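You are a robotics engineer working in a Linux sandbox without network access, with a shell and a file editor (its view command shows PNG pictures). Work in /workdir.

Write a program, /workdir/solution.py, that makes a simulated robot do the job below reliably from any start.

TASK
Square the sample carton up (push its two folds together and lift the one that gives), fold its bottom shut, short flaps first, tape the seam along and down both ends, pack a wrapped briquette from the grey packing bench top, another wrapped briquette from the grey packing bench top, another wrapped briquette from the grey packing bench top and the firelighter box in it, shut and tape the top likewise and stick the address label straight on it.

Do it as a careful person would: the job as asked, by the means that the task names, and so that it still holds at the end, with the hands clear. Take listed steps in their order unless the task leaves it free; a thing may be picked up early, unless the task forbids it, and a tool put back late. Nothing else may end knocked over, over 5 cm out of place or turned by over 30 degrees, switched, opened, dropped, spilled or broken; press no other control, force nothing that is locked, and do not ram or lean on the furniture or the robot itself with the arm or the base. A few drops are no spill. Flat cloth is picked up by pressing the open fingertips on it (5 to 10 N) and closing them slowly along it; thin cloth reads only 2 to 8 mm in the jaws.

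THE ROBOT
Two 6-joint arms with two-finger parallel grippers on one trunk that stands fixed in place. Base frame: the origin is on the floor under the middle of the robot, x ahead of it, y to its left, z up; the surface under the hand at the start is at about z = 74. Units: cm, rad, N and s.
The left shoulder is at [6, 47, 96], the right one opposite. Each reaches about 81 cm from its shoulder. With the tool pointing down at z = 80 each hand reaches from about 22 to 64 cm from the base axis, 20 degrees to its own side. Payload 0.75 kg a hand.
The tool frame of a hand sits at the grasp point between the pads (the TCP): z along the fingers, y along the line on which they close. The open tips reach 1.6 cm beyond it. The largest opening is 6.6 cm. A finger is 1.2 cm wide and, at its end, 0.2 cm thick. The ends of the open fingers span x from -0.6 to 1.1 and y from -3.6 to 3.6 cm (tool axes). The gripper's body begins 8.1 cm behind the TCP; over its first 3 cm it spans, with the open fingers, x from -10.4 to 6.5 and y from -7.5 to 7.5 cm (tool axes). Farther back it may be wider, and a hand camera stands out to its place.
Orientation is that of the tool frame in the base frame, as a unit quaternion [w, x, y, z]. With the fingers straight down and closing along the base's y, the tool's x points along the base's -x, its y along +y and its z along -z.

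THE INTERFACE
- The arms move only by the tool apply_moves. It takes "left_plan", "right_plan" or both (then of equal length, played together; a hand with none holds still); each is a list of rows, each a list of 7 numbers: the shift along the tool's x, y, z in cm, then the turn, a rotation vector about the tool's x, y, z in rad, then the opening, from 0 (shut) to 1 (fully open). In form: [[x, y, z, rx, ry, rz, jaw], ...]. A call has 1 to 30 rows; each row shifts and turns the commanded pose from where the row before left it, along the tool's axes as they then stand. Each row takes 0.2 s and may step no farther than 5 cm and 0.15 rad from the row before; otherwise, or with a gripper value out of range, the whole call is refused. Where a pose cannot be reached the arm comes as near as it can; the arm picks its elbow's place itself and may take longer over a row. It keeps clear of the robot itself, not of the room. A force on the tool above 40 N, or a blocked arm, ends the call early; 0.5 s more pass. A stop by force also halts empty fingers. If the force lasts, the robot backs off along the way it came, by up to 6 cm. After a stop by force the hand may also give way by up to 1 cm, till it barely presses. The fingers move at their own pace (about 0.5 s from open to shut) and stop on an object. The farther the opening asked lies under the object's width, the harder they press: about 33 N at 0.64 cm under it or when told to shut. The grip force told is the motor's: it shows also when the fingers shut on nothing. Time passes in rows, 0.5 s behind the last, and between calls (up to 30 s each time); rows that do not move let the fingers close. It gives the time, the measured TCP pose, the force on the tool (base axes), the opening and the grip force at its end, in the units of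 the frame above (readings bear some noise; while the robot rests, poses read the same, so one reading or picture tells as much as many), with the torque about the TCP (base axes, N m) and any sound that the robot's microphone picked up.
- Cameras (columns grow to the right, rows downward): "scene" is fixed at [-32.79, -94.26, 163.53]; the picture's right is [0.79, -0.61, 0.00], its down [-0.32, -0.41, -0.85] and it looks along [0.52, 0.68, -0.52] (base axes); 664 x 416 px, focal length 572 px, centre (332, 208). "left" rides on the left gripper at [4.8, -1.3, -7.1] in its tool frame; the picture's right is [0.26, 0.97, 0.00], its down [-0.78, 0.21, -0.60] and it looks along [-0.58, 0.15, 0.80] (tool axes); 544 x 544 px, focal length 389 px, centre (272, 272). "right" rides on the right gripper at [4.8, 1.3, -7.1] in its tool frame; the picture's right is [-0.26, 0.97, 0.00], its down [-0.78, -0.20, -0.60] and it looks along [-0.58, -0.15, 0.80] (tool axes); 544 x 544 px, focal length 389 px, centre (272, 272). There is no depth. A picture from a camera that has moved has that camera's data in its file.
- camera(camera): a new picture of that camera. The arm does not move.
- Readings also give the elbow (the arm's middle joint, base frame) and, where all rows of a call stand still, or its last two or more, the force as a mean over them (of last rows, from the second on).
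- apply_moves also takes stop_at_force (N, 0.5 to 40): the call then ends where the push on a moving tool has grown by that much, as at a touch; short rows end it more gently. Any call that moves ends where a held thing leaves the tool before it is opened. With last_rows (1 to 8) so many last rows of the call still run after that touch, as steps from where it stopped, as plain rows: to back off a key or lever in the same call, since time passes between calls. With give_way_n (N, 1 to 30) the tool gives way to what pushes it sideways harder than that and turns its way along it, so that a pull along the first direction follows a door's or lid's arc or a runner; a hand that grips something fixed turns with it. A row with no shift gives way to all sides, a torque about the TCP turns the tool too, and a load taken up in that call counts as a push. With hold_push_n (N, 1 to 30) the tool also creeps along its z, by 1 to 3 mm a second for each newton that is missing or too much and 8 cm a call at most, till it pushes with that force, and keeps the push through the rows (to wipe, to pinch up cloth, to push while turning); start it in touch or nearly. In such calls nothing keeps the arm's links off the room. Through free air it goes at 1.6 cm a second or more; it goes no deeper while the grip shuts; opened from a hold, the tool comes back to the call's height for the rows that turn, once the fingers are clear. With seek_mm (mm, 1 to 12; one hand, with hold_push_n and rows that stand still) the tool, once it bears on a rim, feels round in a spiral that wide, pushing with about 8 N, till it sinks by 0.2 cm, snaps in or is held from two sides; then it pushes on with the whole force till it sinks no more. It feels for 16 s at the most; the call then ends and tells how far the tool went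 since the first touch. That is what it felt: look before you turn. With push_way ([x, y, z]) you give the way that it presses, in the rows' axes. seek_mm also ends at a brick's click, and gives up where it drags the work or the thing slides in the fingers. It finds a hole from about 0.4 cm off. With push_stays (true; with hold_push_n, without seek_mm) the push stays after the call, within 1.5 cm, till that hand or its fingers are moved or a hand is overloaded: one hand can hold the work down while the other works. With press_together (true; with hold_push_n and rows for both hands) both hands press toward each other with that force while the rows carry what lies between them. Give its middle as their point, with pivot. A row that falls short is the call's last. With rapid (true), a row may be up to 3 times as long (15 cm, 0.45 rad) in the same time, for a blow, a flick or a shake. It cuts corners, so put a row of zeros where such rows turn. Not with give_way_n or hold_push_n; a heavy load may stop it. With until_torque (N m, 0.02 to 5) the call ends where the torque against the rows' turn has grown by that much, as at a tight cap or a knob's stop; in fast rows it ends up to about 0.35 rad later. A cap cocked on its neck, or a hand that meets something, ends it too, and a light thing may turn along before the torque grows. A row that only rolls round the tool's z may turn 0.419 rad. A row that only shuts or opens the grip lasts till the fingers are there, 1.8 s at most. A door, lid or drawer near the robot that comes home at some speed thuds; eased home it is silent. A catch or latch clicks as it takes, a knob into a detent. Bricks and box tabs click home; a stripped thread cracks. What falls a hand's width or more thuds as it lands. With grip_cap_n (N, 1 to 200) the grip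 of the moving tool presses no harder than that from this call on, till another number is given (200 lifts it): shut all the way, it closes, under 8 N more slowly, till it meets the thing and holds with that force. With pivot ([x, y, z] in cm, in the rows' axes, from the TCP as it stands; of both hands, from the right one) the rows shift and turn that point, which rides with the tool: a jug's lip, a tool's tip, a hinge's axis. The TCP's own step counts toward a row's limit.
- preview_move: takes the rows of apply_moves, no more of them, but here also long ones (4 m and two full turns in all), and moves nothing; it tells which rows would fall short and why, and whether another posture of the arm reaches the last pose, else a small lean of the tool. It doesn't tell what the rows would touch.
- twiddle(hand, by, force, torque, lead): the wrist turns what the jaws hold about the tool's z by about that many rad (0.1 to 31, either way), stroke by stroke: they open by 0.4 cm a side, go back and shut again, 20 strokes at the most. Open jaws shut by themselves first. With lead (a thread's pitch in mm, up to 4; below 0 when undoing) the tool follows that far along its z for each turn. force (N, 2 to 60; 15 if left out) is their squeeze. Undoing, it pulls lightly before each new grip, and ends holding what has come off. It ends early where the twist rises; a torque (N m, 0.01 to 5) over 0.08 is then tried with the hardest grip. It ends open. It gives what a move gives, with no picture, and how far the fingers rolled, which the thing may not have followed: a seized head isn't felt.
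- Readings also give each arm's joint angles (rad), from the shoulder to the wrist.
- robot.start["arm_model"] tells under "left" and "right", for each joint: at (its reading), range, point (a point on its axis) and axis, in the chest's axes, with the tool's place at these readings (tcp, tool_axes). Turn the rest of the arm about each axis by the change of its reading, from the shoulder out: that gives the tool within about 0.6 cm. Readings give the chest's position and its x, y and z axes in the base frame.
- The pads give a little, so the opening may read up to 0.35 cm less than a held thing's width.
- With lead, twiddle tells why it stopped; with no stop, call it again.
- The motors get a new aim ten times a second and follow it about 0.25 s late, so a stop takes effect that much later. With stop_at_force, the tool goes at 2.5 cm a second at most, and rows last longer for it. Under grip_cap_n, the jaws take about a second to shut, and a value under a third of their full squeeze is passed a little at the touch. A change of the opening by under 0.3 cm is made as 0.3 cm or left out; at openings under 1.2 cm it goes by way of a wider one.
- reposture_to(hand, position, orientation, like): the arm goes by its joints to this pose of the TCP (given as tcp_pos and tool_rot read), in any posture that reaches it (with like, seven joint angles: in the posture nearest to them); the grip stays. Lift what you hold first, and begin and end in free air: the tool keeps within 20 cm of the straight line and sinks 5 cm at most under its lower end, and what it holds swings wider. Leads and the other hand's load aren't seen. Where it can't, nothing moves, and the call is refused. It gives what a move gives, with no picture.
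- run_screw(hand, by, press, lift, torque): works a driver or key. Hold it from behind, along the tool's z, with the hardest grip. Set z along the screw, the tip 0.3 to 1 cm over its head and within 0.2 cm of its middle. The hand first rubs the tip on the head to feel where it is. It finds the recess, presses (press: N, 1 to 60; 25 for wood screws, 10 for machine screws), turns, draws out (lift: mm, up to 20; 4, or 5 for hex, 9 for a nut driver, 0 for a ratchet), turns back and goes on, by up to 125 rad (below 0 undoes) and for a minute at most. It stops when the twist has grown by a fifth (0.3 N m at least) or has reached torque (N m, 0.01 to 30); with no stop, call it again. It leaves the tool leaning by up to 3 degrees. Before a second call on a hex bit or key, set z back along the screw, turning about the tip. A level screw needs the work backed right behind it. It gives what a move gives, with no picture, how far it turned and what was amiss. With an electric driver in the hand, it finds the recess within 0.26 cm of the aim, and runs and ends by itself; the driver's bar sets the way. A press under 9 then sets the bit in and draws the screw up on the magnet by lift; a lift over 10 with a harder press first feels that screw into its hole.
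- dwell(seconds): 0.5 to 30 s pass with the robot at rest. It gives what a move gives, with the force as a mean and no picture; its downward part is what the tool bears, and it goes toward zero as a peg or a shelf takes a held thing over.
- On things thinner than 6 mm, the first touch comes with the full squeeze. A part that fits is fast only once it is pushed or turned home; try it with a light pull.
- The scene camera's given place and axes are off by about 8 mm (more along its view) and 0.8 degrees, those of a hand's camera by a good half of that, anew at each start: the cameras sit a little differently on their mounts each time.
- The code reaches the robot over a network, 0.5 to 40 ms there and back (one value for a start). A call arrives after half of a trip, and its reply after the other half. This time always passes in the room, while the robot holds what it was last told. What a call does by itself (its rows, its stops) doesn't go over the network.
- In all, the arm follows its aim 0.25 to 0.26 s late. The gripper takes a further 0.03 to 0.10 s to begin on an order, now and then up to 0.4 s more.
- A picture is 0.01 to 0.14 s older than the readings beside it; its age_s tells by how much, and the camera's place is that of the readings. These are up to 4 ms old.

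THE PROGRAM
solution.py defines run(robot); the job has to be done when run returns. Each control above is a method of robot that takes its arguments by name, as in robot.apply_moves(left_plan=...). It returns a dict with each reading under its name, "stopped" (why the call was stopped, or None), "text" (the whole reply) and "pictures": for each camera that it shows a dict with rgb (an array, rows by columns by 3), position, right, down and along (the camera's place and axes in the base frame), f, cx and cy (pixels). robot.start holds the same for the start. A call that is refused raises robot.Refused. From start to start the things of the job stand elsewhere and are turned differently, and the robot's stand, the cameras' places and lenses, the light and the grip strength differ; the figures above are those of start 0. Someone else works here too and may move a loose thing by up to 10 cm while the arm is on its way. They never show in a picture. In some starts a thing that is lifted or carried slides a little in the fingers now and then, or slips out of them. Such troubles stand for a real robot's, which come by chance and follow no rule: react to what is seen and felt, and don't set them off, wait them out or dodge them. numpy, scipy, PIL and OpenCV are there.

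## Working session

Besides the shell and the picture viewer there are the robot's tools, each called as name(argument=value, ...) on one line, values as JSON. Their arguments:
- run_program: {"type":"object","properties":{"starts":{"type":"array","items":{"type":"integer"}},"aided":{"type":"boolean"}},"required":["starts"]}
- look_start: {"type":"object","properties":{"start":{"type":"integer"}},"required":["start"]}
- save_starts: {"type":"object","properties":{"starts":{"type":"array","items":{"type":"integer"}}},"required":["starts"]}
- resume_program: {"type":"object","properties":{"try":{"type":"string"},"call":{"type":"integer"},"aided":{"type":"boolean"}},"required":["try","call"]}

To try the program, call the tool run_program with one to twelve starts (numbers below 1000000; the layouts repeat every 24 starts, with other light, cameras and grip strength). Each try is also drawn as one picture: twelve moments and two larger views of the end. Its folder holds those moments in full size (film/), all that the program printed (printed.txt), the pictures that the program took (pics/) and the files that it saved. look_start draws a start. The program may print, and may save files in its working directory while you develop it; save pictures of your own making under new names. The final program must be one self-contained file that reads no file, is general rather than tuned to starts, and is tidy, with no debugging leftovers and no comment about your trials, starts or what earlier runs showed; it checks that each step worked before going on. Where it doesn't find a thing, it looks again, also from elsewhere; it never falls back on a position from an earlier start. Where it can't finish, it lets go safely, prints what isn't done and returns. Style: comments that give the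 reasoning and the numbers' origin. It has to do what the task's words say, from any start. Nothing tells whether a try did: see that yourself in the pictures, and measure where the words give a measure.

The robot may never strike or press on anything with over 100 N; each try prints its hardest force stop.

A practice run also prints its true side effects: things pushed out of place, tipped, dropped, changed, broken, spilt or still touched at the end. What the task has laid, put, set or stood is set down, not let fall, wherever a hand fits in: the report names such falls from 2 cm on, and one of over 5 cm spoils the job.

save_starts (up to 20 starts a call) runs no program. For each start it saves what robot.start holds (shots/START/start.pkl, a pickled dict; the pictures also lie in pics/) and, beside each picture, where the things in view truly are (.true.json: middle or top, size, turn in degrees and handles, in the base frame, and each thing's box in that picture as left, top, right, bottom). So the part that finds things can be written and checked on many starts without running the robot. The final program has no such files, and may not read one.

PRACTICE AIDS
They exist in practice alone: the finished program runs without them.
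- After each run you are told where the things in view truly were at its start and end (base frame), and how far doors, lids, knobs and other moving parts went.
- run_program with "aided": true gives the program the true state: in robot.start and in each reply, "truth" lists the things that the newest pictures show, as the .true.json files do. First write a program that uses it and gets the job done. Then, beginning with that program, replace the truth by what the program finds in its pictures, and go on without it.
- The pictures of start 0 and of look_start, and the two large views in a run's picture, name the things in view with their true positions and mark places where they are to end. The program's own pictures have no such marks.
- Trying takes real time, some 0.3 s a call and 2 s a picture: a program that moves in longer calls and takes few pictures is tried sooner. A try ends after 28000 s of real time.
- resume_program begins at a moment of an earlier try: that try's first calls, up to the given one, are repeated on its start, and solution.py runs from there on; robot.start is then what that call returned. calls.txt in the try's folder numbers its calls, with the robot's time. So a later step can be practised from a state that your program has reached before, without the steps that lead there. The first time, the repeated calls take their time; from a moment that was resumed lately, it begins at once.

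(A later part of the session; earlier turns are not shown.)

```bash
cd /workdir && cat exp/w.py
```

```text
TIP=vec(-.3,0,1.6)
def lean(d,tau): return axes(d*sin(tau)-Z*cos(tau),x=-d*cos(tau)-Z*sin(tau))
def tip(p,d,tau): return placed(lean(d,tau),TIP,p)
GUN=flat((27,43.6),10,76.9)
def world18(j):
    usecal(j)
    for h in HANDS: j.settle(h)
    j.world.update(gun=gun_boxes(GUN),feeder=feeder_boxes(flat((47.1,-14.5),0)),leaflet=leaflet_boxes(flat((59.7,14),0)),
        goods=[block(flat((27,y),0),(-6,-1.9,0),(6,1.9,3.8)) for y in(-11.5,-18.9,-26.3)],walls=[block(Pose(),(-50,70,0),(100,90,200)),block(Pose(),(80,-100,0),(100,90,200))])
NAMES=('front','left','back','right')
def truecarton(T,old=None):
    sk=[T[k]['now'] if k!='back wall' else 180-T[k]['now'] for k in('left wall','right wall','back wall') if k in T]
    C=Carton(Pose(),np.mean(sk) if sk else old.skew if old else 90);A=[];B=[];DA=[];DB=[]
    for i,k in enumerate(NAMES):
        f=C.wall(i)[0];w=T.get(k+' wall' if i else 'sample carton')
        if w: A.append(f.p-.15*f.y);B.append(w['centre'])
        if w and i: DA.append(-Z);DB.append(w['axis'])
        for e,n in((BOTTOM,'bottom'),(TOP,'top')):
            t=T.get(f'{k} {n} flap');C.flaps[e][i]=t['now'] if t else old.flaps[e][i] if old else 0
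            if t: g=C.flap(e,i);A+=[g.p-.15*f.y,g.p-.15*f.y+3.8*g.z];B+=[t['pivot'],t['centre']];DA.append(-g.x);DB.append(t['axis'])
    A=np.array(A);B=np.array(B,float)
    R=Rotation.align_vectors(np.vstack([B-B.mean(0),5*np.array(DB)]),np.vstack([A-A.mean(0),5*np.array(DA)]))[0].as_matrix()
    C.pose=Pose(B.mean(0)-R@A.mean(0),R);return C
def tcarton(j):
    C=j.carton=truecarton(j.robot.last,getattr(j,'carton',None));j.world['carton']=C.panels()
    print('   carton',C.pose.p,'x %.1f'%bearing(C.pose.x),'z',C.pose.z,round(C.skew,1),*[C.flaps[e].round() for e in(-1,1)]);return C
CAMP={'left':vec(4.8,-1.3,-7.1),'right':vec(4.8,1.3,-7.1)}
CAMA={'left':unit([-.58,.15,.8]),'right':unit([-.58,-.15,.8])}
def viewpose(h,eye,at,up=Z):
    a=unit(CAMA[h]+vec(-.15,0,-.1));F0=axes(a,x=X);F1=axes(np.array(at,float)-eye,x=-np.array(up,float));R=F1@F0.T
    return Pose(np.array(eye,float)-R@CAMP[h],R)
def goto(j,h,pose,gap=None,**kw):
    room,st=j.rate({h:[pose]},**kw)
    if room<0.5: print('  room',h,round(room,1))
    j.travel(h,st[h],gap)
def peek(j,h,eye,at,up=Z):
    goto(j,h,viewpose(h,vec(*eye),at,up));angles(j,h)
def dwell(j,s): j.reply=j.robot.dwell(seconds=s)
GU=5.
HOLD=Pose((GU,0,0),axes(-Z,x=-X))   # tool in gun frame
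ROLLER=vec(23.1,-3.7,0)
def takegun(j,h='left',gun=GUN):
    g=gun@HOLD
    goto(j,h,g+Z*7,5.5);j.go(**{h:g},step=1);print('gap',j.grip(h,0))
    j.world.pop('gun',None)
def why(j,ways,touch=(),ignore=(),poke=()):
    rows=interpolate({h:j.aims(h,w) for h,w in ways.items()},2.5,.2);H={}
    for h,(P,R,g,_) in rows.items():
        a=j.arms[h];both=[a.solve(P,R,flip=f) for f in(1,-1)];Q=max(both,key=joint_room)
        low=JOINT_LOW.copy();low[2]=ELBOW_OFFSET+.3;m=np.minimum(Q-low,JOINT_HIGH-Q);k=np.unravel_index(m.argmin(),m.shape)
        out=f'{h} n={len(Q)} joint{k[1]} row{k[0]} {20*m.min():.1f};';c,r=H[h]=j.hull(h,Q,g)
        for n,b in j.world.items():
            if n in ignore: continue
            d=box_distance(c,b)-r
            if n in touch: d[:,:FINGERS]=99;d[:,FINGERS+len(BODY)+9:]=99
            if n in poke: d[:,[0,len(FINGER)]]=99
            k=np.unravel_index(d.argmin(),d.shape)
            if d.min()<2: out+=f' {n} row{k[0]} s{k[1]} {d.min():.1f};'
        print(out)
    if len(H)==2:
        (c,r),(c2,r2)=H['left'],H['right'];d=norm(c[:,:,None]-c2[:,None])-r[:,None]-r2-1;k=np.unravel_index(d.argmin(),d.shape);print('apart',[int(v) for v in k],d.min().round(1))
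def wallhold(C,s,phi,gam,off=(0,0),out=0):
    # tool in the carton's frame on the wall at s*x; phi: where the mount side points (deg about x from carton z)
    up=about(X,phi)@Z;d=-s*X
    R=axes(d*cos(gam)-up*sin(gam),x=-up)
    return placed(R,vec(-.3 if gam>0 else .8,0,1.6),vec(s*(11.3+out),*off))
def poke(p,d,tau,roll):
    # closed fingers leaning tau from the vertical, pointing along d; ball of the tip at p
    return placed(lean(d,tau)@about(Z,roll),vec(.25,0,1.15),p)
def foldway(C,end,i,angs,r,t0,t1,roll,side=0,gap=0):
    d=C.wall(i)[0].y
    return [Aim(poke(C.flap(end,i,a)@vec(side,-.8,r),d,t0+(t1-t0)*np.clip(a/135,0,1),roll),gap) for a in angs]
def see(j): angles(j,'left','right','scene');return tcarton(j)
def poke2(p,z,roll): return placed(axes(z,x=-Z+1e-3*X)@about(Z,roll),vec(.25,0,1.15),p)
def pinchpose(C,i,sg,inw,up,end=-1):
    f=C.wall(i)[0];n=f.y;R=axes(-Z,y=sg*n)@about(Y,-11)
    return placed(R,vec(.25,0,1.6),f.p+Z*(4.7+up)+n*inw-unit(R[:,0]*vec(1,1,0))*1.6)
def longways(C,angs,tl,out,rl,rr,F=0,end=-1,ids=(2,0)):
    W={}
    for h,i,s,roll in(('left',ids[0],1,rl),('right',ids[1],-1,rr)):
        n=C.wall(i)[0].y;z=unit(-Z*cos(tl)-s*C.pose.x*sin(tl)+n*np.tan(np.radians(out)))
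        W[h]=[Aim(poke2(C.flap(end,i,a)@vec(0,-.8,5.8)+s*C.pose.x*(a>60),z,roll),0,C.flap(end,i,a).y*F*np.clip(a/20,0,1)) for a in angs]
    return W
def gunaim(c,tilt,d=Y,F=(0,0,0)):
    z=np.cross(d,Z);R=about(-z,tilt)@axes(z,x=Z);loc=HOLD.inv()@ROLLER
    return Aim(placed(R,loc,np.array(c,float)),0,np.array(F,float),loc)
def gunload():
    S=[(u,0,0,2.3) for u in(-4,-1,2)]+[(13.3+2.6*cos(a),2.4+2.6*sin(a),0,3.6) for a in range(0,360,60)]+[(u,v,w,1.4) for u,v in((23,-3.6),(21,-1.5),(19.5,-3)) for w in(-1.6,1.6)]
    S=vec(*S);S[:,:3]=HOLD.inv()@S[:,:3];return S
def inhand(j,h='left'):
    # true pose of the gun in the tool frame
    t=j.robot.truth.get('red tape gun')
    if not t or not j.robot.verbose: return HOLD.inv()
    T=j.where(h).inv();a,b=T@t['handles'][0],T@t['centre'];N=HOLD.inv()
    R=Rotation.align_vectors([b-a],[N.R@vec(9.34,1.7,0)])[0].as_matrix();G=Pose(a,R@N.R)
    print('   inhand rot',np.degrees(rotvec(R)).round(1),'roller',G@ROLLER,'world',j.where(h)@(G@ROLLER));return G
def gunaim2(G,c,tilt,d,F=(0,0,0)):
    w=-np.cross(d,Z);R=about(w,tilt)@axes(w,x=-Z);T=placed(R,ROLLER,c)@G.inv()
    a=Aim(T,0,np.array(F,float),G@ROLLER);a.push+=Aim(T,0,3.5*Z,G@vec(11.5,1,0)).push;return a
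def rollways(j,goal,v,pl,gl0,gl1,pr,gr0,gr1,oz=0):
    C=j.carton;P0=C.pose;W={};rest=rotvec(goal.R@(P0.R@about(X,v)).T)
    for h,s,phi,g0,g1 in(('left',1,pl,gl0,gl1),('right',-1,pr,gr0,gr1)):
        hold=lambda t,out=0:wallhold(C,s,phi,np.interp(t,(0,g0[1],1),(g0[0],0,g1)) if isinstance(g0,tuple) else g0+(g1-g0)*t,(0,oz),out)
        w=[Aim(P0@hold(0,2.5),OPEN),P0@hold(0),Aim(P0@hold(0),force=-s*P0.x*10)]
        for t in np.linspace(0,1,int(abs(v)/15)+1):
            P=Pose(P0.p+(goal.p-P0.p)*t,rot(rest*t)@P0.R@about(X,v*t));low=min((P@vec(a,b,c))[2] for a in(-11,11) for b in(-7.8,7.8) for c in(-12.7 if C.flaps[-1][0]<80 else -5.3,12.7));P=P+Z*max(BENCH+1.5-low,(abs(v)>100)*(88-P.p[2]-14*max(0,t-.5)))
            w.append(Aim(P@hold(t),force=-s*P.x*10))
        w+=[Aim(goal@hold(1),force=-s*goal.x*10),goal@hold(1),goal@hold(1,2.5)];W[h]=w
    return W
def doways(j,W,st,**kw):
    j.begin(W,st);j.go(**kw,**{h:w[1:] for h,w in W.items()})
def shortfold(j,end):
    C=j.carton;angs=[-25,0,20,45,70,90,112,125,112,90,70,50]
    def mk(t1,rl,rr):
        W={'left':foldway(C,end,1,angs,4,50,t1,rl),'right':foldway(C,end,3,angs,4,50,t1,rr)}
        return {h:w+[w[-1].pose.back(4)+Z*3] for h,w in W.items()}
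    P=C.panels();j.world['long']=P[0:3]+P[6:9]+[P[3],P[9]]
    o,W,st=j.choose('fold',[(t1,rl,rr) for t1 in(24,) for rl in(135,-135,110,-110,90,-90) for rr in(135,-135,110,-110,90,-90)],mk,ignore=('carton',),touch=('long',),need=-1);print(o);why(j,W,ignore=('carton',))
    del j.world['long'];doways(j,W,st,step=.7)
def crease(j,end,i):
    C=j.carton;seq=[(1.5,6,6.6),(1.5,-3.8,6.6),(.8,-3.8,3),(.15,-3.8,0),(.15,-3.8,0),(.15,-3.8,0),(.15,-3.8,0),(.15,-3.8,0),(.8,-3.8,3),(1.5,-3.8,6.6),(1.5,-3.8,6.6),(1.5,6,6.6)]
    o,W,st=j.choose('crease',[(1,),(-1,)],lambda sg:{'left':[Aim(pinchpose(C,i,sg,a,b),g) for a,b,g in seq]},touch=('carton',),need=-9);why(j,W,touch=('carton',))
    doways(j,W,st,step=.7)
def longfold(j,end):
    C=j.carton;angs=[-25,0,20,45,70,90,90,70,45,20]
    def mk(ids,rl,rr):
        W=longways(C,angs,40,15,rl,rr,6,end,ids)
        for w in W.values():
            for a in w[-2:]: a.push*=0
        return W
    o,W,st=j.choose('long',[(ids,rl,rr) for ids in((2,0),(0,2)) for rl in(90,-90,0) for rr in(90,-90,0)],mk,touch=('carton',),need=-9);print(o);why(j,W,touch=('carton',))
    doways(j,W,st,step=.7)
def pair(j,what,options,make,enough=1.5,need=.2,**kinds):
    good={}
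    for h in HANDS:
        R=[(min(j.rate({h:make(h,*o)},**kinds)[0],enough),-k,o) for k,o in enumerate(options)];good[h]=[r[2] for r in sorted(R,reverse=True)[:4]]
    return j.choose(what,list(itertools.product(*good.values())),lambda a,b:{'left':make('left',*a),'right':make('right',*b)},enough,need,**kinds)
def longfold(j,end):
    C=j.carton;angs=[-25,0,20,45,70,90,90,70,45,20]
    left=min((0,2),key=lambda i:C.wall(i)[0].y@vec(-1,1,0));d=C.pose.x*np.sign(C.pose.x[1])
    def mk(h,b,tau,roll):
        i=left if h=='left' else 2-left;R0=heading(bearing(C.pose.p-j.arms[h].shoulder)+b)
        return [Aim(poke(C.flap(end,i,a)@vec(0,-.8,5.8)-3*d,R0,tau,roll),0,C.flap(end,i,a).y*6*np.clip(a/20,0,1)*(k<8)) for k,a in enumerate(angs)]
    o,W,st=pair(j,'long',[(b,t,r) for b in(0,20,-20,40,-40) for t in(50,35) for r in(0,90,-90)],mk,touch=('carton',),need=-9);print(o);why(j,W,touch=('carton',))
    doways(j,W,st,step=.7)

def backfold(j,end,i,h,top=90):
    C=j.carton;n=C.wall(i)[0].y;d=C.pose.x*np.sign(C.pose.x[1]);off=-6*d*(1-i%2);P=C.panels()
    angs=[0,15,30,50,70,top,top,70,50,30]
    def mk(g,b,tau,roll):
        R0=heading(bearing(C.pose.p-j.arms[g].shoulder)+b);at=lambda p,F=0*Z:Aim(poke(p+off,R0,tau,roll),0,F)
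        if g==h: return [at(C.flap(end,i,-25)@vec(0,-.8,5.8))]+[at(C.flap(end,i,a)@vec(0,-.8,5.8),C.flap(end,i,a).y*6*np.clip(a/15,0,1)*(k<8)) for k,a in enumerate(angs)]
        p=C.flap(end,(i+2)%4,0)@vec(0,-.8,-1.3);return [at(p+2.5*n)]+[at(p,-n*5*(0<a<60 and k<5)) for k,a in enumerate(angs)]
    o,W,st=pair(j,'long',[(b,t,r) for b in(0,25,-25,50,-50,80,-80) for t in(55,35) for r in(0,90,-90)],mk,enough=.1,poke=('carton',),need=-9);print(o);why(j,W,poke=('carton',))
    doways(j,W,st,step=.7)
def hookway(C,end,i,angs,s,lam,roll,F=6,r=5.8,dl=38):
    f=C.wall(i)[0];n=f.y;m=n*cos(dl)-Z*sin(dl);tp=24 if roll%180 else 20
    R=about(m,lam)@axes(-Z*cos(dl-tp)-n*sin(dl-tp),x=n)@about(Z,roll);W=[]
    for k,a in enumerate(angs):
        g=C.flap(end,i,a);e=max(dl-a,0);p=g@vec(0,-.8-(FLAP-r)*np.tan(np.radians(min(e,45))),r)+s
        W.append(Aim(placed(R,vec(.25,0,1.15),p),0,(g.y*cos(e)-g.z*sin(e))*F*np.clip(a/12,0,1)*(a>=max(angs[:k+1]) or a>60)))
    return W
def backfold(j,end,i,h,top=90,watch=True):
    C=j.carton;n=C.wall(i)[0].y;d=C.pose.x*np.sign(C.pose.x[1]);off=-4*d*(1-i%2);g=OTHER[h]
    angs=[-15,0,12,24,38,55,72,top,top,70,50,35]
    o,W,st=j.choose('hook',[(l,r) for l in(0,20,-20,35,-35,50,-50) for r in(0,180,90,-90)],lambda l,r:{h:hookway(C,end,i,angs,off,l,r)},enough=.7,touch=('carton',),need=-9);print(o)
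    def mk(b,tau,roll):
        R0=heading(bearing(C.pose.p-j.arms[g].shoulder)+b);at=lambda p,F=0*Z:Aim(poke(p+off,R0,tau,roll),0,F)
        p=C.flap(end,(i+2)%4,0)@vec(0,-.8,-1.3);return {g:[at(p+2.5*n)]+[at(p,-n*(a.push[:3]@n)) for a in W[h][1:-1]]+[at(p+2.5*n)],h:W[h]}
    o,W,st=j.choose('back',[(b,t,r) for b in(0,25,-25,50,-50,80,-80) for t in(55,35) for r in(0,90,-90)],mk,enough=.1,touch=('carton',),need=-9) if 0 else j.choose('back',[(b,t,r) for b in(0,25,-25,40,-40,50,-50,80,-80) for t in(55,35,70) for r in(0,90,-90)],lambda *o:{g:mk(*o)[g]},enough=.1,poke=('carton',),need=-9)[:1]+(W,st)
    W=mk(*o);st=j.rate(W)[1];print(o);why(j,W,touch=('carton',))
    j.begin(W,st)
    for k in range(1,len(angs)):
        j.go(step=.7,**{q:w[k] for q,w in W.items()})
        if watch and k in(2,3,4,5,7): angles(j,'scene')
HOLD=Pose((6.3,0,.8),axes((sin(15),0,-cos(15)),x=-X))
def holdaim(j,s,up,g,F=0,tau=48):
    C=j.carton;d=C.pose.x*np.sign(C.pose.x[1]);return Aim(placed(lean(d,tau),vec(.8,0,1.6),C.pose.p+Z*(5.25+up)+d*s),g,-Z*F)
def gaim(j,s,up,tilt,F=(0,0,0),side=0):
    C=j.carton;d=C.pose.x*np.sign(C.pose.x[1]);return gunaim2(j.G,C.pose.p+d*s+Z*(5.25+1.15+up)+side*np.cross(Z,d),tilt,d,F)
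def rel(j):
    C=j.carton;d=C.pose.x*np.sign(C.pose.x[1]);v=j.robot.verbose;t=j.robot.fresh.get('red tape gun');G=j.G
    if t and v:
        T=j.where('left').inv();a,b=T@t['handles'][0],T@t['centre'];N=HOLD.inv()
        R=Rotation.align_vectors([b-a],[N.R@vec(9.34,1.7,0)])[0].as_matrix();G=Pose(a,R@N.R);print('   inhand',np.degrees(rotvec(R)).round(1),end='')
    g=j.where('left')@G;p=g@ROLLER-C.pose.p;print('   roller s %.1f side %.1f up %.1f tilt %.0f'%(p@d,p@np.cross(Z,d),p[2]-6.4,np.degrees(np.arctan2(-g.x@d,-g.x[2]))));return G
HOLD=Pose((6.,0,1.),axes((sin(3),0,-cos(3)),x=X))
def sidehold(j):
    C=j.carton;d=C.pose.x*np.sign(C.pose.x[1]);top=Pose(C.pose.p+Z*5.25,axes(Z,x=d))
    j.world['lane']=[block(top,(-24,-3.5,-6),(20,3.5,32))]
    def mk(s,b,tau,roll):
        at=lambda up,F=0:Aim(poke(top@vec(s,-6.2,.5+up),heading(bearing(d)+b),tau,roll),0,-F*Z)
        return {'right':[at(3),at(0),at(0,15)]}
    o,W,st=j.choose('side',[(s,b,t,r) for s in(-4,-7) for b in(60,45,30) for t in(40,50) for r in(0,45,-45,90,-90)],mk,enough=.6,touch=('carton',),need=-9);print(o);why(j,W,touch=('carton',))
    del j.world['lane'];doways(j,W,st,step=.7)
def gunaim2(G,c,tilt,d,F=(0,0,0)):
    w=-np.cross(d,Z);R=about(w,tilt)@axes(w,x=-Z);T=placed(R,ROLLER,c)@G.inv()
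    a=Aim(T,0,np.array(F,float),G@ROLLER);a.push+=Aim(T,0,3.5*Z,G@vec(11.5,1,0)).push
    a.pose=T.turned(about(w,3.5*(a.push[3:]@w)/100),T.p);return a
BALL=vec(.25,0,1.15)
def hook(C,end,i,a,way,s,lam,roll,F=0,dl=38,r=5.8):
    n=C.wall(i)[0].y*way;b=a*way;dl=np.clip(b+40,0,dl);m=n*cos(dl)-Z*sin(dl);tp=24 if roll%180 else 20
    R=about(m,lam)@axes(-Z*cos(dl-tp)-n*sin(dl-tp),x=n)@about(Z,roll)
    g=C.flap(end,i,a);e=max(dl-b,0);p=g@vec(0,-.15-way*(.65+(FLAP-r)*np.tan(np.radians(min(e,45)))),r)+s
    return Aim(placed(R,BALL,p),0,(way*g.y*cos(e)-g.z*sin(e))*F)
def symfold(j,end,way,angs,Fs,s=-6,dl=38,watch=True):
    C=j.carton;d=C.pose.x*np.sign(C.pose.x[1]);left=min((0,2),key=lambda i:C.wall(i)[0].y@vec(-1,1,0));P=C.panels()
    j.world['rest']=[b for k,b in enumerate(P) if k not in((2,8) if end>0 else (1,7))]
    def mk(h,lam,roll):
        w=[hook(C,end,left if h=='left' else 2-left,a,way,s*d,lam,roll,F,dl) for a,F in zip(angs,Fs)]
        return [Aim(w[0].pose+Z*4,0)]+w+[w[-1].pose+Z*4]
    o,W,st=pair(j,'sym',[(l,r) for l in(0,20,-20,35,-35,50,-50) for r in(0,180,90,-90)],mk,enough=.7,ignore=('carton',),need=-9);print(o);why(j,W,ignore=('carton',))
    del j.world['rest'];j.begin(W,st)
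    for k in range(1,len(angs)+2):
        j.go(step=.7,**{q:w[k] for q,w in W.items()})
        if watch: angles(j,'scene')
def symfold(j,end,way,a0,a1,s=-6,dl=38,F0=8,watch=True,hold=0):
    C=j.carton;d=C.pose.x*np.sign(C.pose.x[1]);left=min((0,2),key=lambda i:C.wall(i)[0].y@vec(-1,1,0));P=C.panels();I={'left':left,'right':2-left}
    j.world['rest']=[b for k,b in enumerate(P) if k not in((2,8) if end>0 else (1,7))]
    angs=np.linspace(a0,a1,int(abs(a1-a0)/12)+1)
    def mk(h,lam,roll):
        w=[hook(C,end,I[h],a,way,s*d,lam,roll,0,dl) for a in [a0-15*way,*angs]]
        return [Aim(w[0].pose+Z*4,0)]+w+[w[-1].pose+Z*8]
    o,W,st=pair(j,'sym',[(l,r) for l in(0,20,-20,35,-35,50,-50) for r in(0,180,90,-90)],mk,enough=.7,ignore=('carton',),need=-9);print(o);why(j,W,ignore=('carton',));O=dict(zip(HANDS,o))
    del j.world['rest'];j.begin(W,st);j.go(**{h:W[h][1:3] for h in HANDS});F={h:F0 for h in HANDS}
    for a in angs[1:]:
        j.go(step=.7,**{h:hook(C,end,I[h],a,way,s*d,*O[h],F[h],dl) for h in HANDS})
        for h in HANDS: F[h]=np.clip(F[h]+1.5*way*(j.aim(h).p-j.where(h).p)@C.wall(I[h])[0].y,3,14)
        if watch: print(F);angles(j,'scene')
    if hold: dwell(j,hold)
    j.go(step=.7,**{h:W[h][-1] for h in HANDS})
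def itemload(hold,half):
    S=vec(*[(u,v,0,half[2]) for u in np.linspace(half[2]-half[0],half[0]-half[2],4) for v in{half[2]-half[1],half[1]-half[2]}]);S[:,:3]=hold.inv()@S[:,:3];return S
def carry(j,h,item,half,goals,holds,up=8,gap=.7):
    def mk(goal,hold): return {h:[Aim(goal@hold+Z*up,2*half[1]+gap),goal@hold]}
    opts=[(g,k) for k in holds if j.rate({h:[Aim(item@k+Z*7,OPEN),item@k]},poke=('bench',))[0]>.3 for g in goals]
    (goal,hold),W,st=j.choose('put',opts,mk,poke=('bench',),need=-9,enough=1.2);print(goal.p,bearing(goal.x),hold.p,hold.z);why(j,W)
    goto(j,h,item@hold+Z*7,OPEN);j.go(step=1.5,**{h:item@hold});print('gap',j.grip(h,0));j.go(**{h:item@hold+Z*7});j.arms[h].load=itemload(hold,half)
    j.travel(h,j.rate(W)[1][h]);j.go(step=1.2,rest=2,**{h:goal@hold+.1*Z});j.grip(h,2*half[1]+gap);j.arms[h].load=np.zeros((0,4));j.go(**{h:goal@hold+Z*up});return goal
def things(j,cam):
    for t in j.robot.camera(camera=cam)['truth']:
        if t['name'] in('wrapped briquette','firelighter box','address label'):
            C=j.carton;print('   ',t['name'][-9:],(C.pose.inv()@t['centre']).round(1),t['centre'],t['yaw'],t['tilt'])
def longfold(j,end,i,h,hold=25,watch=True):
    C=j.carton;d=C.pose.x*np.sign(C.pose.x[1]);n=C.wall(i)[0].y;g=OTHER[h];s=-5*d;a0=C.flaps[end][i]
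    angs=np.linspace(a0,92,int(abs(92-a0)/12)+1)
    def mk(lam,roll):
        w=[hook(C,end,i,a,1,s,lam,roll) for a in [a0-15,*angs]]
        return {h:[Aim(w[0].pose+Z*4,0)]+w+[w[-1].pose+Z*8]}
    o,W,st=j.choose('hook',[(l,r) for l in(0,20,-20,35,-35,50,-50) for r in(0,180,90,-90)],mk,enough=.7,touch=('carton',),need=-9);print(o)
    def back(b,tau,roll,F=0,out=0):
        return Aim(poke(C.flap(end,2-i,0)@vec(0,-.8-out,-2)+s,heading(bearing(C.pose.p-j.arms[g].shoulder)+b),tau,roll),0,-n*F)
    ob=j.choose('back',[(b,t,r) for b in(0,25,-25,40,-40,50,-50,80,-80) for t in(55,35,70) for r in(0,90,-90)],lambda *q:{g:[back(*q,0,2.5),back(*q,0,2.5),back(*q)],h:W[h]},enough=.1,poke=('carton',),ignore=(),need=-9,touch=())[0] if 0 else j.choose('back',[(b,t,r) for b in(0,25,-25,40,-40,50,-50,80,-80) for t in(55,35,70) for r in(0,90,-90)],lambda *q:{g:[back(*q,0,2.5),back(*q)]},enough=.1,poke=('carton',),need=-9)[0]
    W[g]=[back(*ob,0,2.5),back(*ob,0,2.5),back(*ob)];st=j.rate(W)[1];print(ob);why(j,W,touch=('carton',))
    j.begin(W,st);j.go(**{q:W[q][1:3] for q in HANDS});F=7
    for a in angs[1:]:
        A=hook(C,end,i,a,1,s,*o,F);j.go(step=.7,**{h:A,g:back(*ob,min(A.push[:3]@n,6))})
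        F=np.clip(F+1.5*(j.aim(h).p-j.where(h).p)@unit(A.push[:3]),3,14)
        if watch: print(round(F,1),end='');angles(j,'scene')
    dwell(j,hold);j.go(step=.7,**{h:W[h][-1],g:[back(*ob),back(*ob,0,2.5)]})
def nip(p,b,tilt,sg=1):
    z=heading(b)*cos(tilt)-Z*sin(tilt);return placed(axes(z,y=sg*Z),vec(.25,0,1.6),np.array(p,float))
def lab(j,*cams):
    for c in cams:
        j.robot.camera(camera=c);t=j.robot.fresh.get('address label')
        if t: print('   #%d'%j.robot.n,{k:v for k,v in t.items() if k not in('name','box')})
def lab(j,*cams):
    for c in cams:
        j.robot.camera(camera=c);t=j.robot.fresh.get('address label');C=j.carton
        if t: print('   #%d'%j.robot.n,(C.pose.inv()@t['centre']).round(1),round((t['yaw']-bearing(C.pose.x)+45)%90-45),t['tilt'],t['foot_top_z'],{k:v for k,v in t.items() if k not in('name','box','centre','size','yaw','tilt','foot_top_z')} or '')
```

```bash
cd /workdir && for f in s4 s5 a1 u1 u2 v1 v2 v6 v7 v9 l1 l2 sv; do echo "### $f"; cat exp/$f.py; done
```

```text
### s4
def main(j):
    world18(j);x=Y;L=vec(34.5,32.5,74.3);Rr=L-37*x;H=vec(34.5,3,74.35)
    def st(th,be,tl,tr,up=0,back=0):
        return tip(H+Z*up+22*(cos(be)*x+sin(be)*Z)+x*(.2+back)+Z*.2,-x,tl),tip(H+Z*(up-.7)+15*(-cos(th-be)*x+sin(th-be)*Z)-x*(.2+back),x,tr)
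    stop=tip(L+x*.6+Z*.1,-x,23)
    S=[(stop+Z*6,tip(Rr-x*1.2+Z*6,x,12)),(stop,tip(Rr-x*1.2+Z*.15,x,12)),(stop,tip(Rr+x*2.2+Z*.15,x,12)),(stop,tip(Rr+x*3.6+Z*6,x,12)),(stop,tip(Rr+x*4.6+Z*9.5,x,12)),
       st(52,8,30,18,.5),st(80,18,40,30),st(100,23,48,35),st(116,26,48,35),st(100,10,48,35),st(90,2.5,48,35),st(90,2.5,48,35,back=2.5)]
    ways={h:[s[k] for s in S] for k,h in enumerate(HANDS)}
    room,starts=j.rate(ways,touch=('bench',));print(room,starts)
    j.begin(ways,starts)
    for s in S[1:]:
        j.go(left=s[0],right=s[1],step=.8);angles(j,'scene')
    j.reply=j.robot.dwell(seconds=10);angles(j,'left','right','scene');tcarton(j)
### s5
def main(j):
    x=Y;H=vec(34.5,3,74.35)
    def st(th,be,tl,tr,up=0,back=0):
        return tip(H+Z*up+22*(cos(be)*x+sin(be)*Z)+x*(.2+back)+Z*.2,-x,tl),tip(H+Z*(up-.7)+15*(-cos(th-be)*x+sin(th-be)*Z)-x*(.2+back),x,tr)
    for s in [st(126,36,50,40),st(136,46,52,45),st(146,56,52,48),st(156,66,52,48),st(146,56,52,48),st(131,41,52,48),st(115,25,52,48),st(100,10,50,40),st(90,2.5,50,40,back=2.5)]:
        j.go(left=s[0],right=s[1],step=.8);angles(j,'scene')
    dwell(j,1);angles(j,'left','right','scene');tcarton(j)
    j.go(left=j.aim('left').back(4),right=j.aim('right').back(4)+Z*10-Y*15)
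    for y in (24,6):
        peek(j,'left',(49,y,101),(66,y,88))
### a1
def main(j):
    j.go(left=j.aim('left').back(4),right=j.aim('right').back(2));C=see(j)
    goal=Pose((36,18,86.6),axes(-Z,x=heading(65)));v=90*np.sign(C.pose.y[2])
    o,W,st=j.choose('roll',[(-90,35,g1,-90,35,g2) for g1 in(20,5,-20) for g2 in(20,5,-20)],lambda *o:rollways(j,goal,v,*o),ignore=('carton',),need=-.5);print(o)
    doways(j,W,st,step=1);see(j)
    shortfold(j,-1);see(j)
    j.go(right=j.aim('right')-j.carton.pose.x*12)
    for i in(1,3): crease(j,-1,i);see(j)
    j.go(left=j.aim('left')+j.carton.pose.x*15+Z*6)
    longfold(j,-1);see(j)
### u1
def main(j):
    C=j.carton;g=GUN@HOLD
    goto(j,'left',g+Z*8);j.go(left=g+.2*Z,step=1.5);j.grip('left',5.5);j.arms['left'].load=np.zeros((0,4));j.go(left=g+Z*8);j.world['gun']=gun_boxes(GUN)
    j.go(right=j.aim('right').back(6));C=see(j)
    goal=Pose((*C.pose.p[:2],79.25),axes(Z,x=C.pose.x));best=None
    opts=[(p,g0,g1) for g0 in(-25,-10,-40) for g1 in(40,25) for p in(0,20,-20,45,-45)];R=[]
    for v in(180,-180):
        o,W,st=pair(j,'flip',opts,lambda h,*o:rollways(j,goal,v,*o,*o)[h],ignore=('carton',),need=-99,enough=2);R.append((j.rate(W,ignore=('carton',))[0],v,o,W,st));print(R[-1][:3])
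    o,W,st=max(R,key=lambda r:r[0])[2:];why(j,W,ignore=('carton',))
    j.begin(W,st)
    for a,b in((1,3),(3,7),(7,10),(10,13),(13,16),(16,17),(17,19)):
        j.go(step=1,**{h:W[h][a:b] for h in HANDS});angles(j,'scene');print(j.arms['left'].q,j.arms['right'].q)
    see(j)
### u2
def main(j):
    C=j.carton
    goal=Pose((*C.pose.p[:2],79.25),axes(Z,x=C.pose.x));best=None
    opts=[(p,(g0,m),g1) for m in(.5,.3,.7) for g0 in(-25,-15,-40) for g1 in(40,28) for p in(0,20,-20,45,-45)];R=[]
    for v in(180,-180):
        o,W,st=pair(j,'flip',opts,lambda h,*o:rollways(j,goal,v,*o,*o)[h],ignore=('carton',),need=-99,enough=2);R.append((j.rate(W,ignore=('carton',))[0],v,o,W,st));print(R[-1][:3])
    o,W,st=max(R,key=lambda r:r[0])[2:];why(j,W,ignore=('carton',))
    j.begin(W,st)
    for a,b in((1,3),(3,7),(7,10),(10,13),(13,16),(16,17),(17,19)):
        j.go(step=1,**{h:W[h][a:b] for h in HANDS});angles(j,'scene');print(j.arms['left'].q,j.arms['right'].q)
    see(j)
### v1
def main(j):
    see(j)
    symfold(j,1,-1,0,-85,dl=25);see(j)
### v2
def main(j):
    C=see(j);d=C.pose.x;B=[flat((27,y),a,75.9) for y,a in((-11.5,0),(-18.9,2),(-26.3,4))]+[flat((46,-27.4),174,75.5)];H=[vec(6,1.9,1.9)]*3+[vec(4.5,2.5,1.5)]
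    P=C.panels();j.world['carton']=[b for k,b in enumerate(P) if k%3!=1]
    park={'left':Pose((30,35,105),lean(X,0)),'right':Pose((32,-28,95),lean(heading(40),0))}
    for k,(s,z) in enumerate(((0,76.25),(4.2,76.6),(-4.2,76.6),(0,79.7))):
        j.world['goods']=[(b,h) for b,h in zip(B[k+1:],H[k+1:])]
        goto(j,'left',park['left'])
        relay=carry(j,'right',B[k],H[k],[flat((29,-1.5),a,B[k].p[2]) for a in(-50,130)],[Pose((0,0,.7),lean(sg*X,0)) for sg in(1,-1)],gap=1.5)
        goto(j,'right',park['right'])
        carry(j,'left',relay,H[k],[flat(C.pose.p+s*d,bearing(d)+a,z)@Pose(R=about(X,-np.sign(a*s)*12)) for a in(90,-90)],[Pose((sg*u,0,.7),lean(sg*X,t)) for t,u in((20,3),(15,2.5),(20,2.5),(15,2),(10,1.5)) for sg in(1,-1)],up=17 if k<3 else 14)
        things(j,'left')
    see(j)
### v6
def main(j):
    j.robot.verbose=False;C=j.carton;d=C.pose.x;n=C.wall(2)[0].y
    j.go(left=[j.aim('left'),j.aim('left')-3*n,j.aim('left')-3*n+5*Z],right=[j.aim('right'),j.aim('right')+3*n,j.aim('right')+3*n+5*Z]);C=see(j)
    def mk(b,tau,roll,F=0,out=0):
        return Aim(poke(C.flap(1,0,0)@vec(0,-.8-out,-2.5)-6*d,heading(bearing(C.pose.p-j.arms['right'].shoulder)+b),tau,roll),0,-n*F)
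    ob=j.choose('back',[(b,t,r) for b in(25,40,50,80) for t in(55,70) for r in(0,90,-90)],lambda *o:{'right':[mk(*o,0,2),mk(*o)]},enough=.1,poke=('carton',),need=-9)[0]
    for inw in(.27,-.2,-.6):
        goto(j,'right',Pose((32,-28,95),lean(heading(40),0)))
        for i in(1,3):
            seq=[(1.5,6,6.6),(1.5,-2,6.6),(inw,-3.7,6.6),(1.5,-2,6.6),(1.5,6,6.6)]
            o,W,st=j.choose('crease',[(1,),(-1,)],lambda sg:{'left':[Aim(pinchpose(C,i,sg,a,b),g) for a,b,g in seq]},touch=('carton',),need=-9)
            j.begin(W,st);j.go(left=W['left'][1:3],step=.7);dwell(j,30);angles(j,'left');j.go(left=W['left'][3:]);C=see(j)
        goto(j,'right',mk(*ob,0,2).pose,0);j.go(right=mk(*ob))
        H=lambda a,F=0:hook(C,1,2,a,1,-6*d,0,180,F)
        goto(j,'left',H(-25).pose+Z*3,0);j.go(left=[H(-25),H(0)])
        for F in(6,10,14,18):
            j.go(left=H(25,F),right=mk(*ob,F*.6),rest=5);print(F,np.round(j.reply['left_ft_force']),np.round(j.reply['right_ft_force']),end='');angles(j,'scene')
            if j.robot.truth['back top flap']['now']>24: break
        ok=j.robot.truth['back top flap']['now']>24
        if ok: j.go(left=[H(38,6),H(60,6),H(90,6)],right=mk(*ob,0),step=.7);dwell(j,20);angles(j,'scene');j.go(left=j.aim('left')+8*Z);see(j);return
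        j.go(left=[H(10),H(-25),H(-25).pose+3*Z],right=[mk(*ob),mk(*ob,0,2)]);C=see(j)
### v7
def main(j):
    V=j.robot.verbose;j.robot.verbose=False
    j.go(right=j.aim('right')+Z*5);C=see(j);d=C.pose.x
    g=GUN@HOLD;goto(j,'left',g+Z*8,5.5)
    goto(j,'right',holdaim(j,-8,9,6.6).pose,6.6);j.go(right=[holdaim(j,-8,3,6.6,5),holdaim(j,-8,0,4.6,10),holdaim(j,-8,0,4.6,17)],step=.7);C=see(j);d=C.pose.x
    j.world.pop('gun');j.robot.verbose=V
    for k in range(3):
        angles(j,'left');t=j.robot.truth['red tape gun'];print(t);g1=flat(t['handles'][0],t['yaw'],76.9)@HOLD
        try:
            j.go(left=[Aim(g1+Z*6,5.5),g1],step=1.5,rest=2);j.grip('left',0)
            for up in(2,4,6,8,8): j.go(left=g1+Z*up)
            break
        except Trouble as e: print(e)
    j.arms['left'].load=gunload();angles(j,'left');j.robot.verbose=V;j.G=inhand(j)
    j.travel('left',j.rate({'left':[gaim(j,4,5,25),gaim(j,-1,0,25),gaim(j,13,0,60),gaim(j,13,-7,60)]})[1]['left']);j.go(left=gaim(j,-1,2,25));angles(j,'right');j.G=rel(j)
    A=((-1,0,25),(-1,0,25,-6*Z),(9,0,25,-6*Z),(11.3,0,30,-4*Z),(12.4,-.2,45,-3*Z),(13,-1.2,55,-2*Z-d*1),(12.5,-2.2,60,-3*d),(12.45,-4.2,60,-5*d),(12.45,-6.4,60,-5*d),(12.45,-6.4,45,-3*d),(12.45,-6.4,35,-2*d),(16,-6.4,45),(18,6,45))
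    why(j,{'left':[gaim(j,*a) for a in A]},touch=('carton',))
    j.go(left=[gaim(j,*a) for a in A],step=.7);j.robot.verbose=False
    j.go(right=[holdaim(j,-8,0,4.6),holdaim(j,-8,7,4.6)],step=1);C=see(j);d=C.pose.x
    sidehold(j);t=-35;D=1
    A=((-13.4,-7.2,t),(-12.45,-7.2,t),(-12.45,-7.2,t,6.5*d),(-12.45,-1.7,t,6*d+D*Z),(-12.6,-1.7,t,D*Z),(-12.8,.8,-20,D*Z),(-10.3,.8,0,d*D),(-10.3,0,0,d*D),(-10.3,0,0,d*D-8*Z),(-3,0,10,d*D-8*Z),(10.5,0,10,d*D-8*Z),
      (10.5,0,10,d*D),(13.5,.5,30,d*D),(13.5,.3,62,d*D),(13.3,-2.2,64,-D*Z),(12.45,-2.2,64,-D*Z),(12.45,-2.2,64,-D*Z-6*d),(12.45,-7,64,-6*d-D*Z),(12.45,-7,38,-2*d),(16,-7,45),(18,6,45))
    why(j,{'left':[gaim(j,*a) for a in A]},touch=('carton',));j.robot.verbose=V
    j.travel('left',j.rate({'left':[gaim(j,-13.6,4,t)]+[gaim(j,*a) for a in A]})[1]['left'])
    for a,b in((0,4),(4,11),(11,21)): j.go(left=[gaim(j,*a) for a in A[a:b]],step=.7);angles(j,'scene');rel(j)
    j.go(right=[j.aim('right'),j.aim('right')+Z*4]);j.robot.verbose=False
    goto(j,'left',g+Z*8);j.go(left=g+.2*Z,step=1.5);j.grip('left',5.5);j.arms['left'].load=np.zeros((0,4));j.go(left=g+Z*8);j.world['gun']=gun_boxes(GUN)
    j.go(right=j.aim('right').back(6));peek(j,'left',C.pose.p+d*24+Z*17,C.pose.p+d*5);C=see(j)
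### v9
def main(j):
    V=j.robot.verbose;j.robot.verbose=False
    C=see(j);j.go(right=[j.aim("right"),j.aim("right").back(3)]);longfold(j,1,0,"right");C=see(j);d=C.pose.x
    g=GUN@HOLD;goto(j,'left',g+Z*8,5.5)
    goto(j,'right',holdaim(j,-8,9,6.6).pose,6.6);j.go(right=[holdaim(j,-8,3,6.6,5),holdaim(j,-8,0,4.6,10),holdaim(j,-8,0,4.6,17)],step=.7);C=see(j);d=C.pose.x
    j.world.pop('gun');j.robot.verbose=V
    for k in range(3):
        angles(j,'left');t=j.robot.truth['red tape gun'];print(t);g1=flat(t['handles'][0],t['yaw'],76.9)@HOLD
        try:
            j.go(left=[Aim(g1+Z*6,5.5),g1],step=1.5,rest=2);j.grip('left',0)
            for up in(2,4,6,8,8): j.go(left=g1+Z*up)
            break
        except Trouble as e: print(e)
    j.arms['left'].load=gunload();angles(j,'left');j.robot.verbose=V;j.G=inhand(j)
    j.travel('left',j.rate({'left':[gaim(j,4,5,25),gaim(j,-1,0,25),gaim(j,13,0,60),gaim(j,13,-7,60)]})[1]['left']);j.go(left=gaim(j,-1,2,25));angles(j,'right');j.G=rel(j)
    A=((-1,0,25),(-1,0,25,-6*Z),(9,0,25,-6*Z),(11.3,0,30,-4*Z),(12.4,-.2,45,-3*Z),(13,-1.2,55,-2*Z-d*1),(12.5,-2.2,60,-3*d),(12.45,-4.2,60,-5*d),(12.45,-6.4,60,-5*d),(12.45,-6.4,45,-3*d),(12.45,-6.4,35,-2*d),(16,-6.4,45),(18,6,45))
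    why(j,{'left':[gaim(j,*a) for a in A]},touch=('carton',))
    j.go(left=[gaim(j,*a) for a in A],step=.7);j.robot.verbose=False
    j.go(right=[holdaim(j,-8,0,4.6),holdaim(j,-8,7,4.6)],step=1);C=see(j);d=C.pose.x
    sidehold(j);t=-35;D=1
    A=((-13.4,-7.2,t),(-12.45,-7.2,t),(-12.45,-7.2,t,6.5*d),(-12.45,-1.7,t,6*d+D*Z),(-12.6,-1.7,t,D*Z),(-12.8,.8,-20,D*Z),(-10.3,.8,0,d*D),(-10.3,0,0,d*D),(-10.3,0,0,d*D-8*Z),(-3,0,10,d*D-8*Z),(10.5,0,10,d*D-8*Z),
      (10.5,0,10,d*D),(13.5,.5,30,d*D),(13.5,.3,62,d*D),(13.3,-2.2,64,-D*Z),(12.45,-2.2,64,-D*Z),(12.45,-2.2,64,-D*Z-6*d),(12.45,-7,64,-6*d-D*Z),(12.45,-7,38,-2*d),(16,-7,45),(18,6,45))
    why(j,{'left':[gaim(j,*a) for a in A]},touch=('carton',));j.robot.verbose=V
    j.travel('left',j.rate({'left':[gaim(j,-13.6,4,t)]+[gaim(j,*a) for a in A]})[1]['left'])
    for a,b in((0,4),(4,11),(11,21)): j.go(left=[gaim(j,*a) for a in A[a:b]],step=.7);angles(j,'scene');rel(j)
    j.go(right=[j.aim('right'),j.aim('right')+Z*4]);j.robot.verbose=False
    goto(j,'left',g+Z*8);j.go(left=g+.2*Z,step=1.5);j.grip('left',5.5);j.arms['left'].load=np.zeros((0,4));j.go(left=g+Z*8);j.world['gun']=gun_boxes(GUN)
    j.go(right=j.aim('right').back(6));peek(j,'left',C.pose.p+d*24+Z*17,C.pose.p+d*5);C=see(j)
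### l1
def main(j):
    j.robot.verbose=False;C=see(j);j.world.pop('goods',None)
    goto(j,'right',Pose((32,-28,98),lean(heading(40),0)),3)
    goto(j,'left',viewpose('left',vec(36,3,86),vec(42,-14.5,81)),6.6);lab(j,'left')
    p=vec(39.8,-14.5,81.5)
    o,W,st=j.choose('nip',[(20,1),(20,-1)],lambda t,sg:{'right':[Aim(nip(p,0,t,sg)-3*X,3),nip(p,0,t,sg)]},touch=('feeder',),need=-9,enough=9);print(o);why(j,W,touch=('feeder',))
    doways(j,W,st,step=.7,rest=2);j.robot.verbose=True;lab(j,'left','right');j.grip('right',0);lab(j,'left')
    P=j.aim('right')
    for dx,dz in((0,1),(0,2.5),(-1,4),(-3,6),(-5,8)):
        j.go(right=P+vec(dx,0,dz),step=.5);lab(j,'left')
    lab(j,'right','scene')
### l2
def main(j):
    V=j.robot.verbose;j.robot.verbose=False;C=see(j);d=C.pose.x;top=Pose(C.pose.p+Z*5.25,axes(Z,x=d))@Pose((0,0,0));b=bearing(d)
    at=lambda s,up,t=20:nip(top@vec(s,0,up),b,t,-1)
    goto(j,'left',viewpose('left',top@vec(3,17,7),top@vec(-1,0,0)),6.6)
    j.go(right=j.aim('right')+Z*6);goto(j,'right',at(-3,10));j.robot.verbose=V;lab(j,'left')
    for s,up,t in((-3,6.5,20),(-3.2,5,20),(-4,3.5,22),(-4.5,2,25),(-4.7,1,27)):
        j.go(right=at(s,up,t),step=.5);lab(j,'left')
    j.go(right=Aim(at(-4.7,1.3,27),1.2),rest=3);lab(j,'left')
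    for s in(-6,-7.5,-10):
        j.go(right=at(s,1.3,27),step=.5);lab(j,'left')
    lab(j,'right','scene')
### sv
def viewpoint(j,hand,eye,at,roll):
    arm=j.arms[hand];sight=arm.camera.z-.18*arm.camera.y
    R=axes(at-eye,x=unit(arm.shoulder-eye)-Z)@about(Z,roll)@axes(sight,x=X).T
    return placed(R,arm.camera.p,eye)
def snap(j,h,q):
    j.travel(h,q,OPEN);j.grip(h,OPEN);j.robot.camera(camera=h)
def main(j):
    j.robot.verbose=False
    for h in HANDS:
        p=j.reply['pictures'][h];j.arms[h].camera=j.where(h).inv()@Pose(p['position'],axes(p['along'],x=p['right']))
    for h in HANDS: j.settle(h)
    j.world['unknown']=[block(Pose(),(0,-150,0),(150,150,88)),block(Pose(),(56,-150,0),(150,150,102)),block(Pose(),(-50,70,0),(150,150,200)),block(Pose(),(75,-150,0),(150,150,200))]
    for h,ys in(('right',(0,-22,-42)),('left',(8,32,55))):
        if h=='right':
            o,W,st=j.choose('look',[(0,)],lambda r:{'left':[viewpoint(j,'left',vec(30,40,114),vec(40,40,74),r)]});j.travel('left',st['left'])
        for y in ys:
            o,W,st=j.choose('look',[(0,),(30,),(-30,)],lambda r:{h:[viewpoint(j,h,vec(29,y+.15*(j.arms[h].shoulder[1]-y),114),vec(40,y,74),r)]});snap(j,h,st[h])
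    t=j.robot.truth['inside'];ex=heading(t['yaw']);c=vec(*t['top'][:2],75)+4.5*np.cross(Z,ex)+7.5*ex
    for h in HANDS:
        home=j.arms[h].q;Q=[]
        for k in range(400):
            eye=j.random.uniform((18,-30,98),(55,60,122));v=eye-c
            if not(27<norm(v)<55 and v[2]>.5*norm(v)): continue
            room,st=j.rate({h:[viewpoint(j,h,eye,c,j.random.uniform(-150,150))]},beat=3)
            if room>3: Q.append(st[h])
        Q=np.array(Q);S=[home]
        for k in range(7): S.append(Q[norm((Q[:,None]-S)*vec(2,2,2,1,1.5,.6)).min(1).argmax()])
        S=S[1:];print(h,len(Q),end=' ')
        while S:
            q=S.pop(int(np.argmin(norm(np.array(S)-j.arms[h].q))))
            try: snap(j,h,q)
            except Trouble as e: print(e)
        j.travel(h,home)
```

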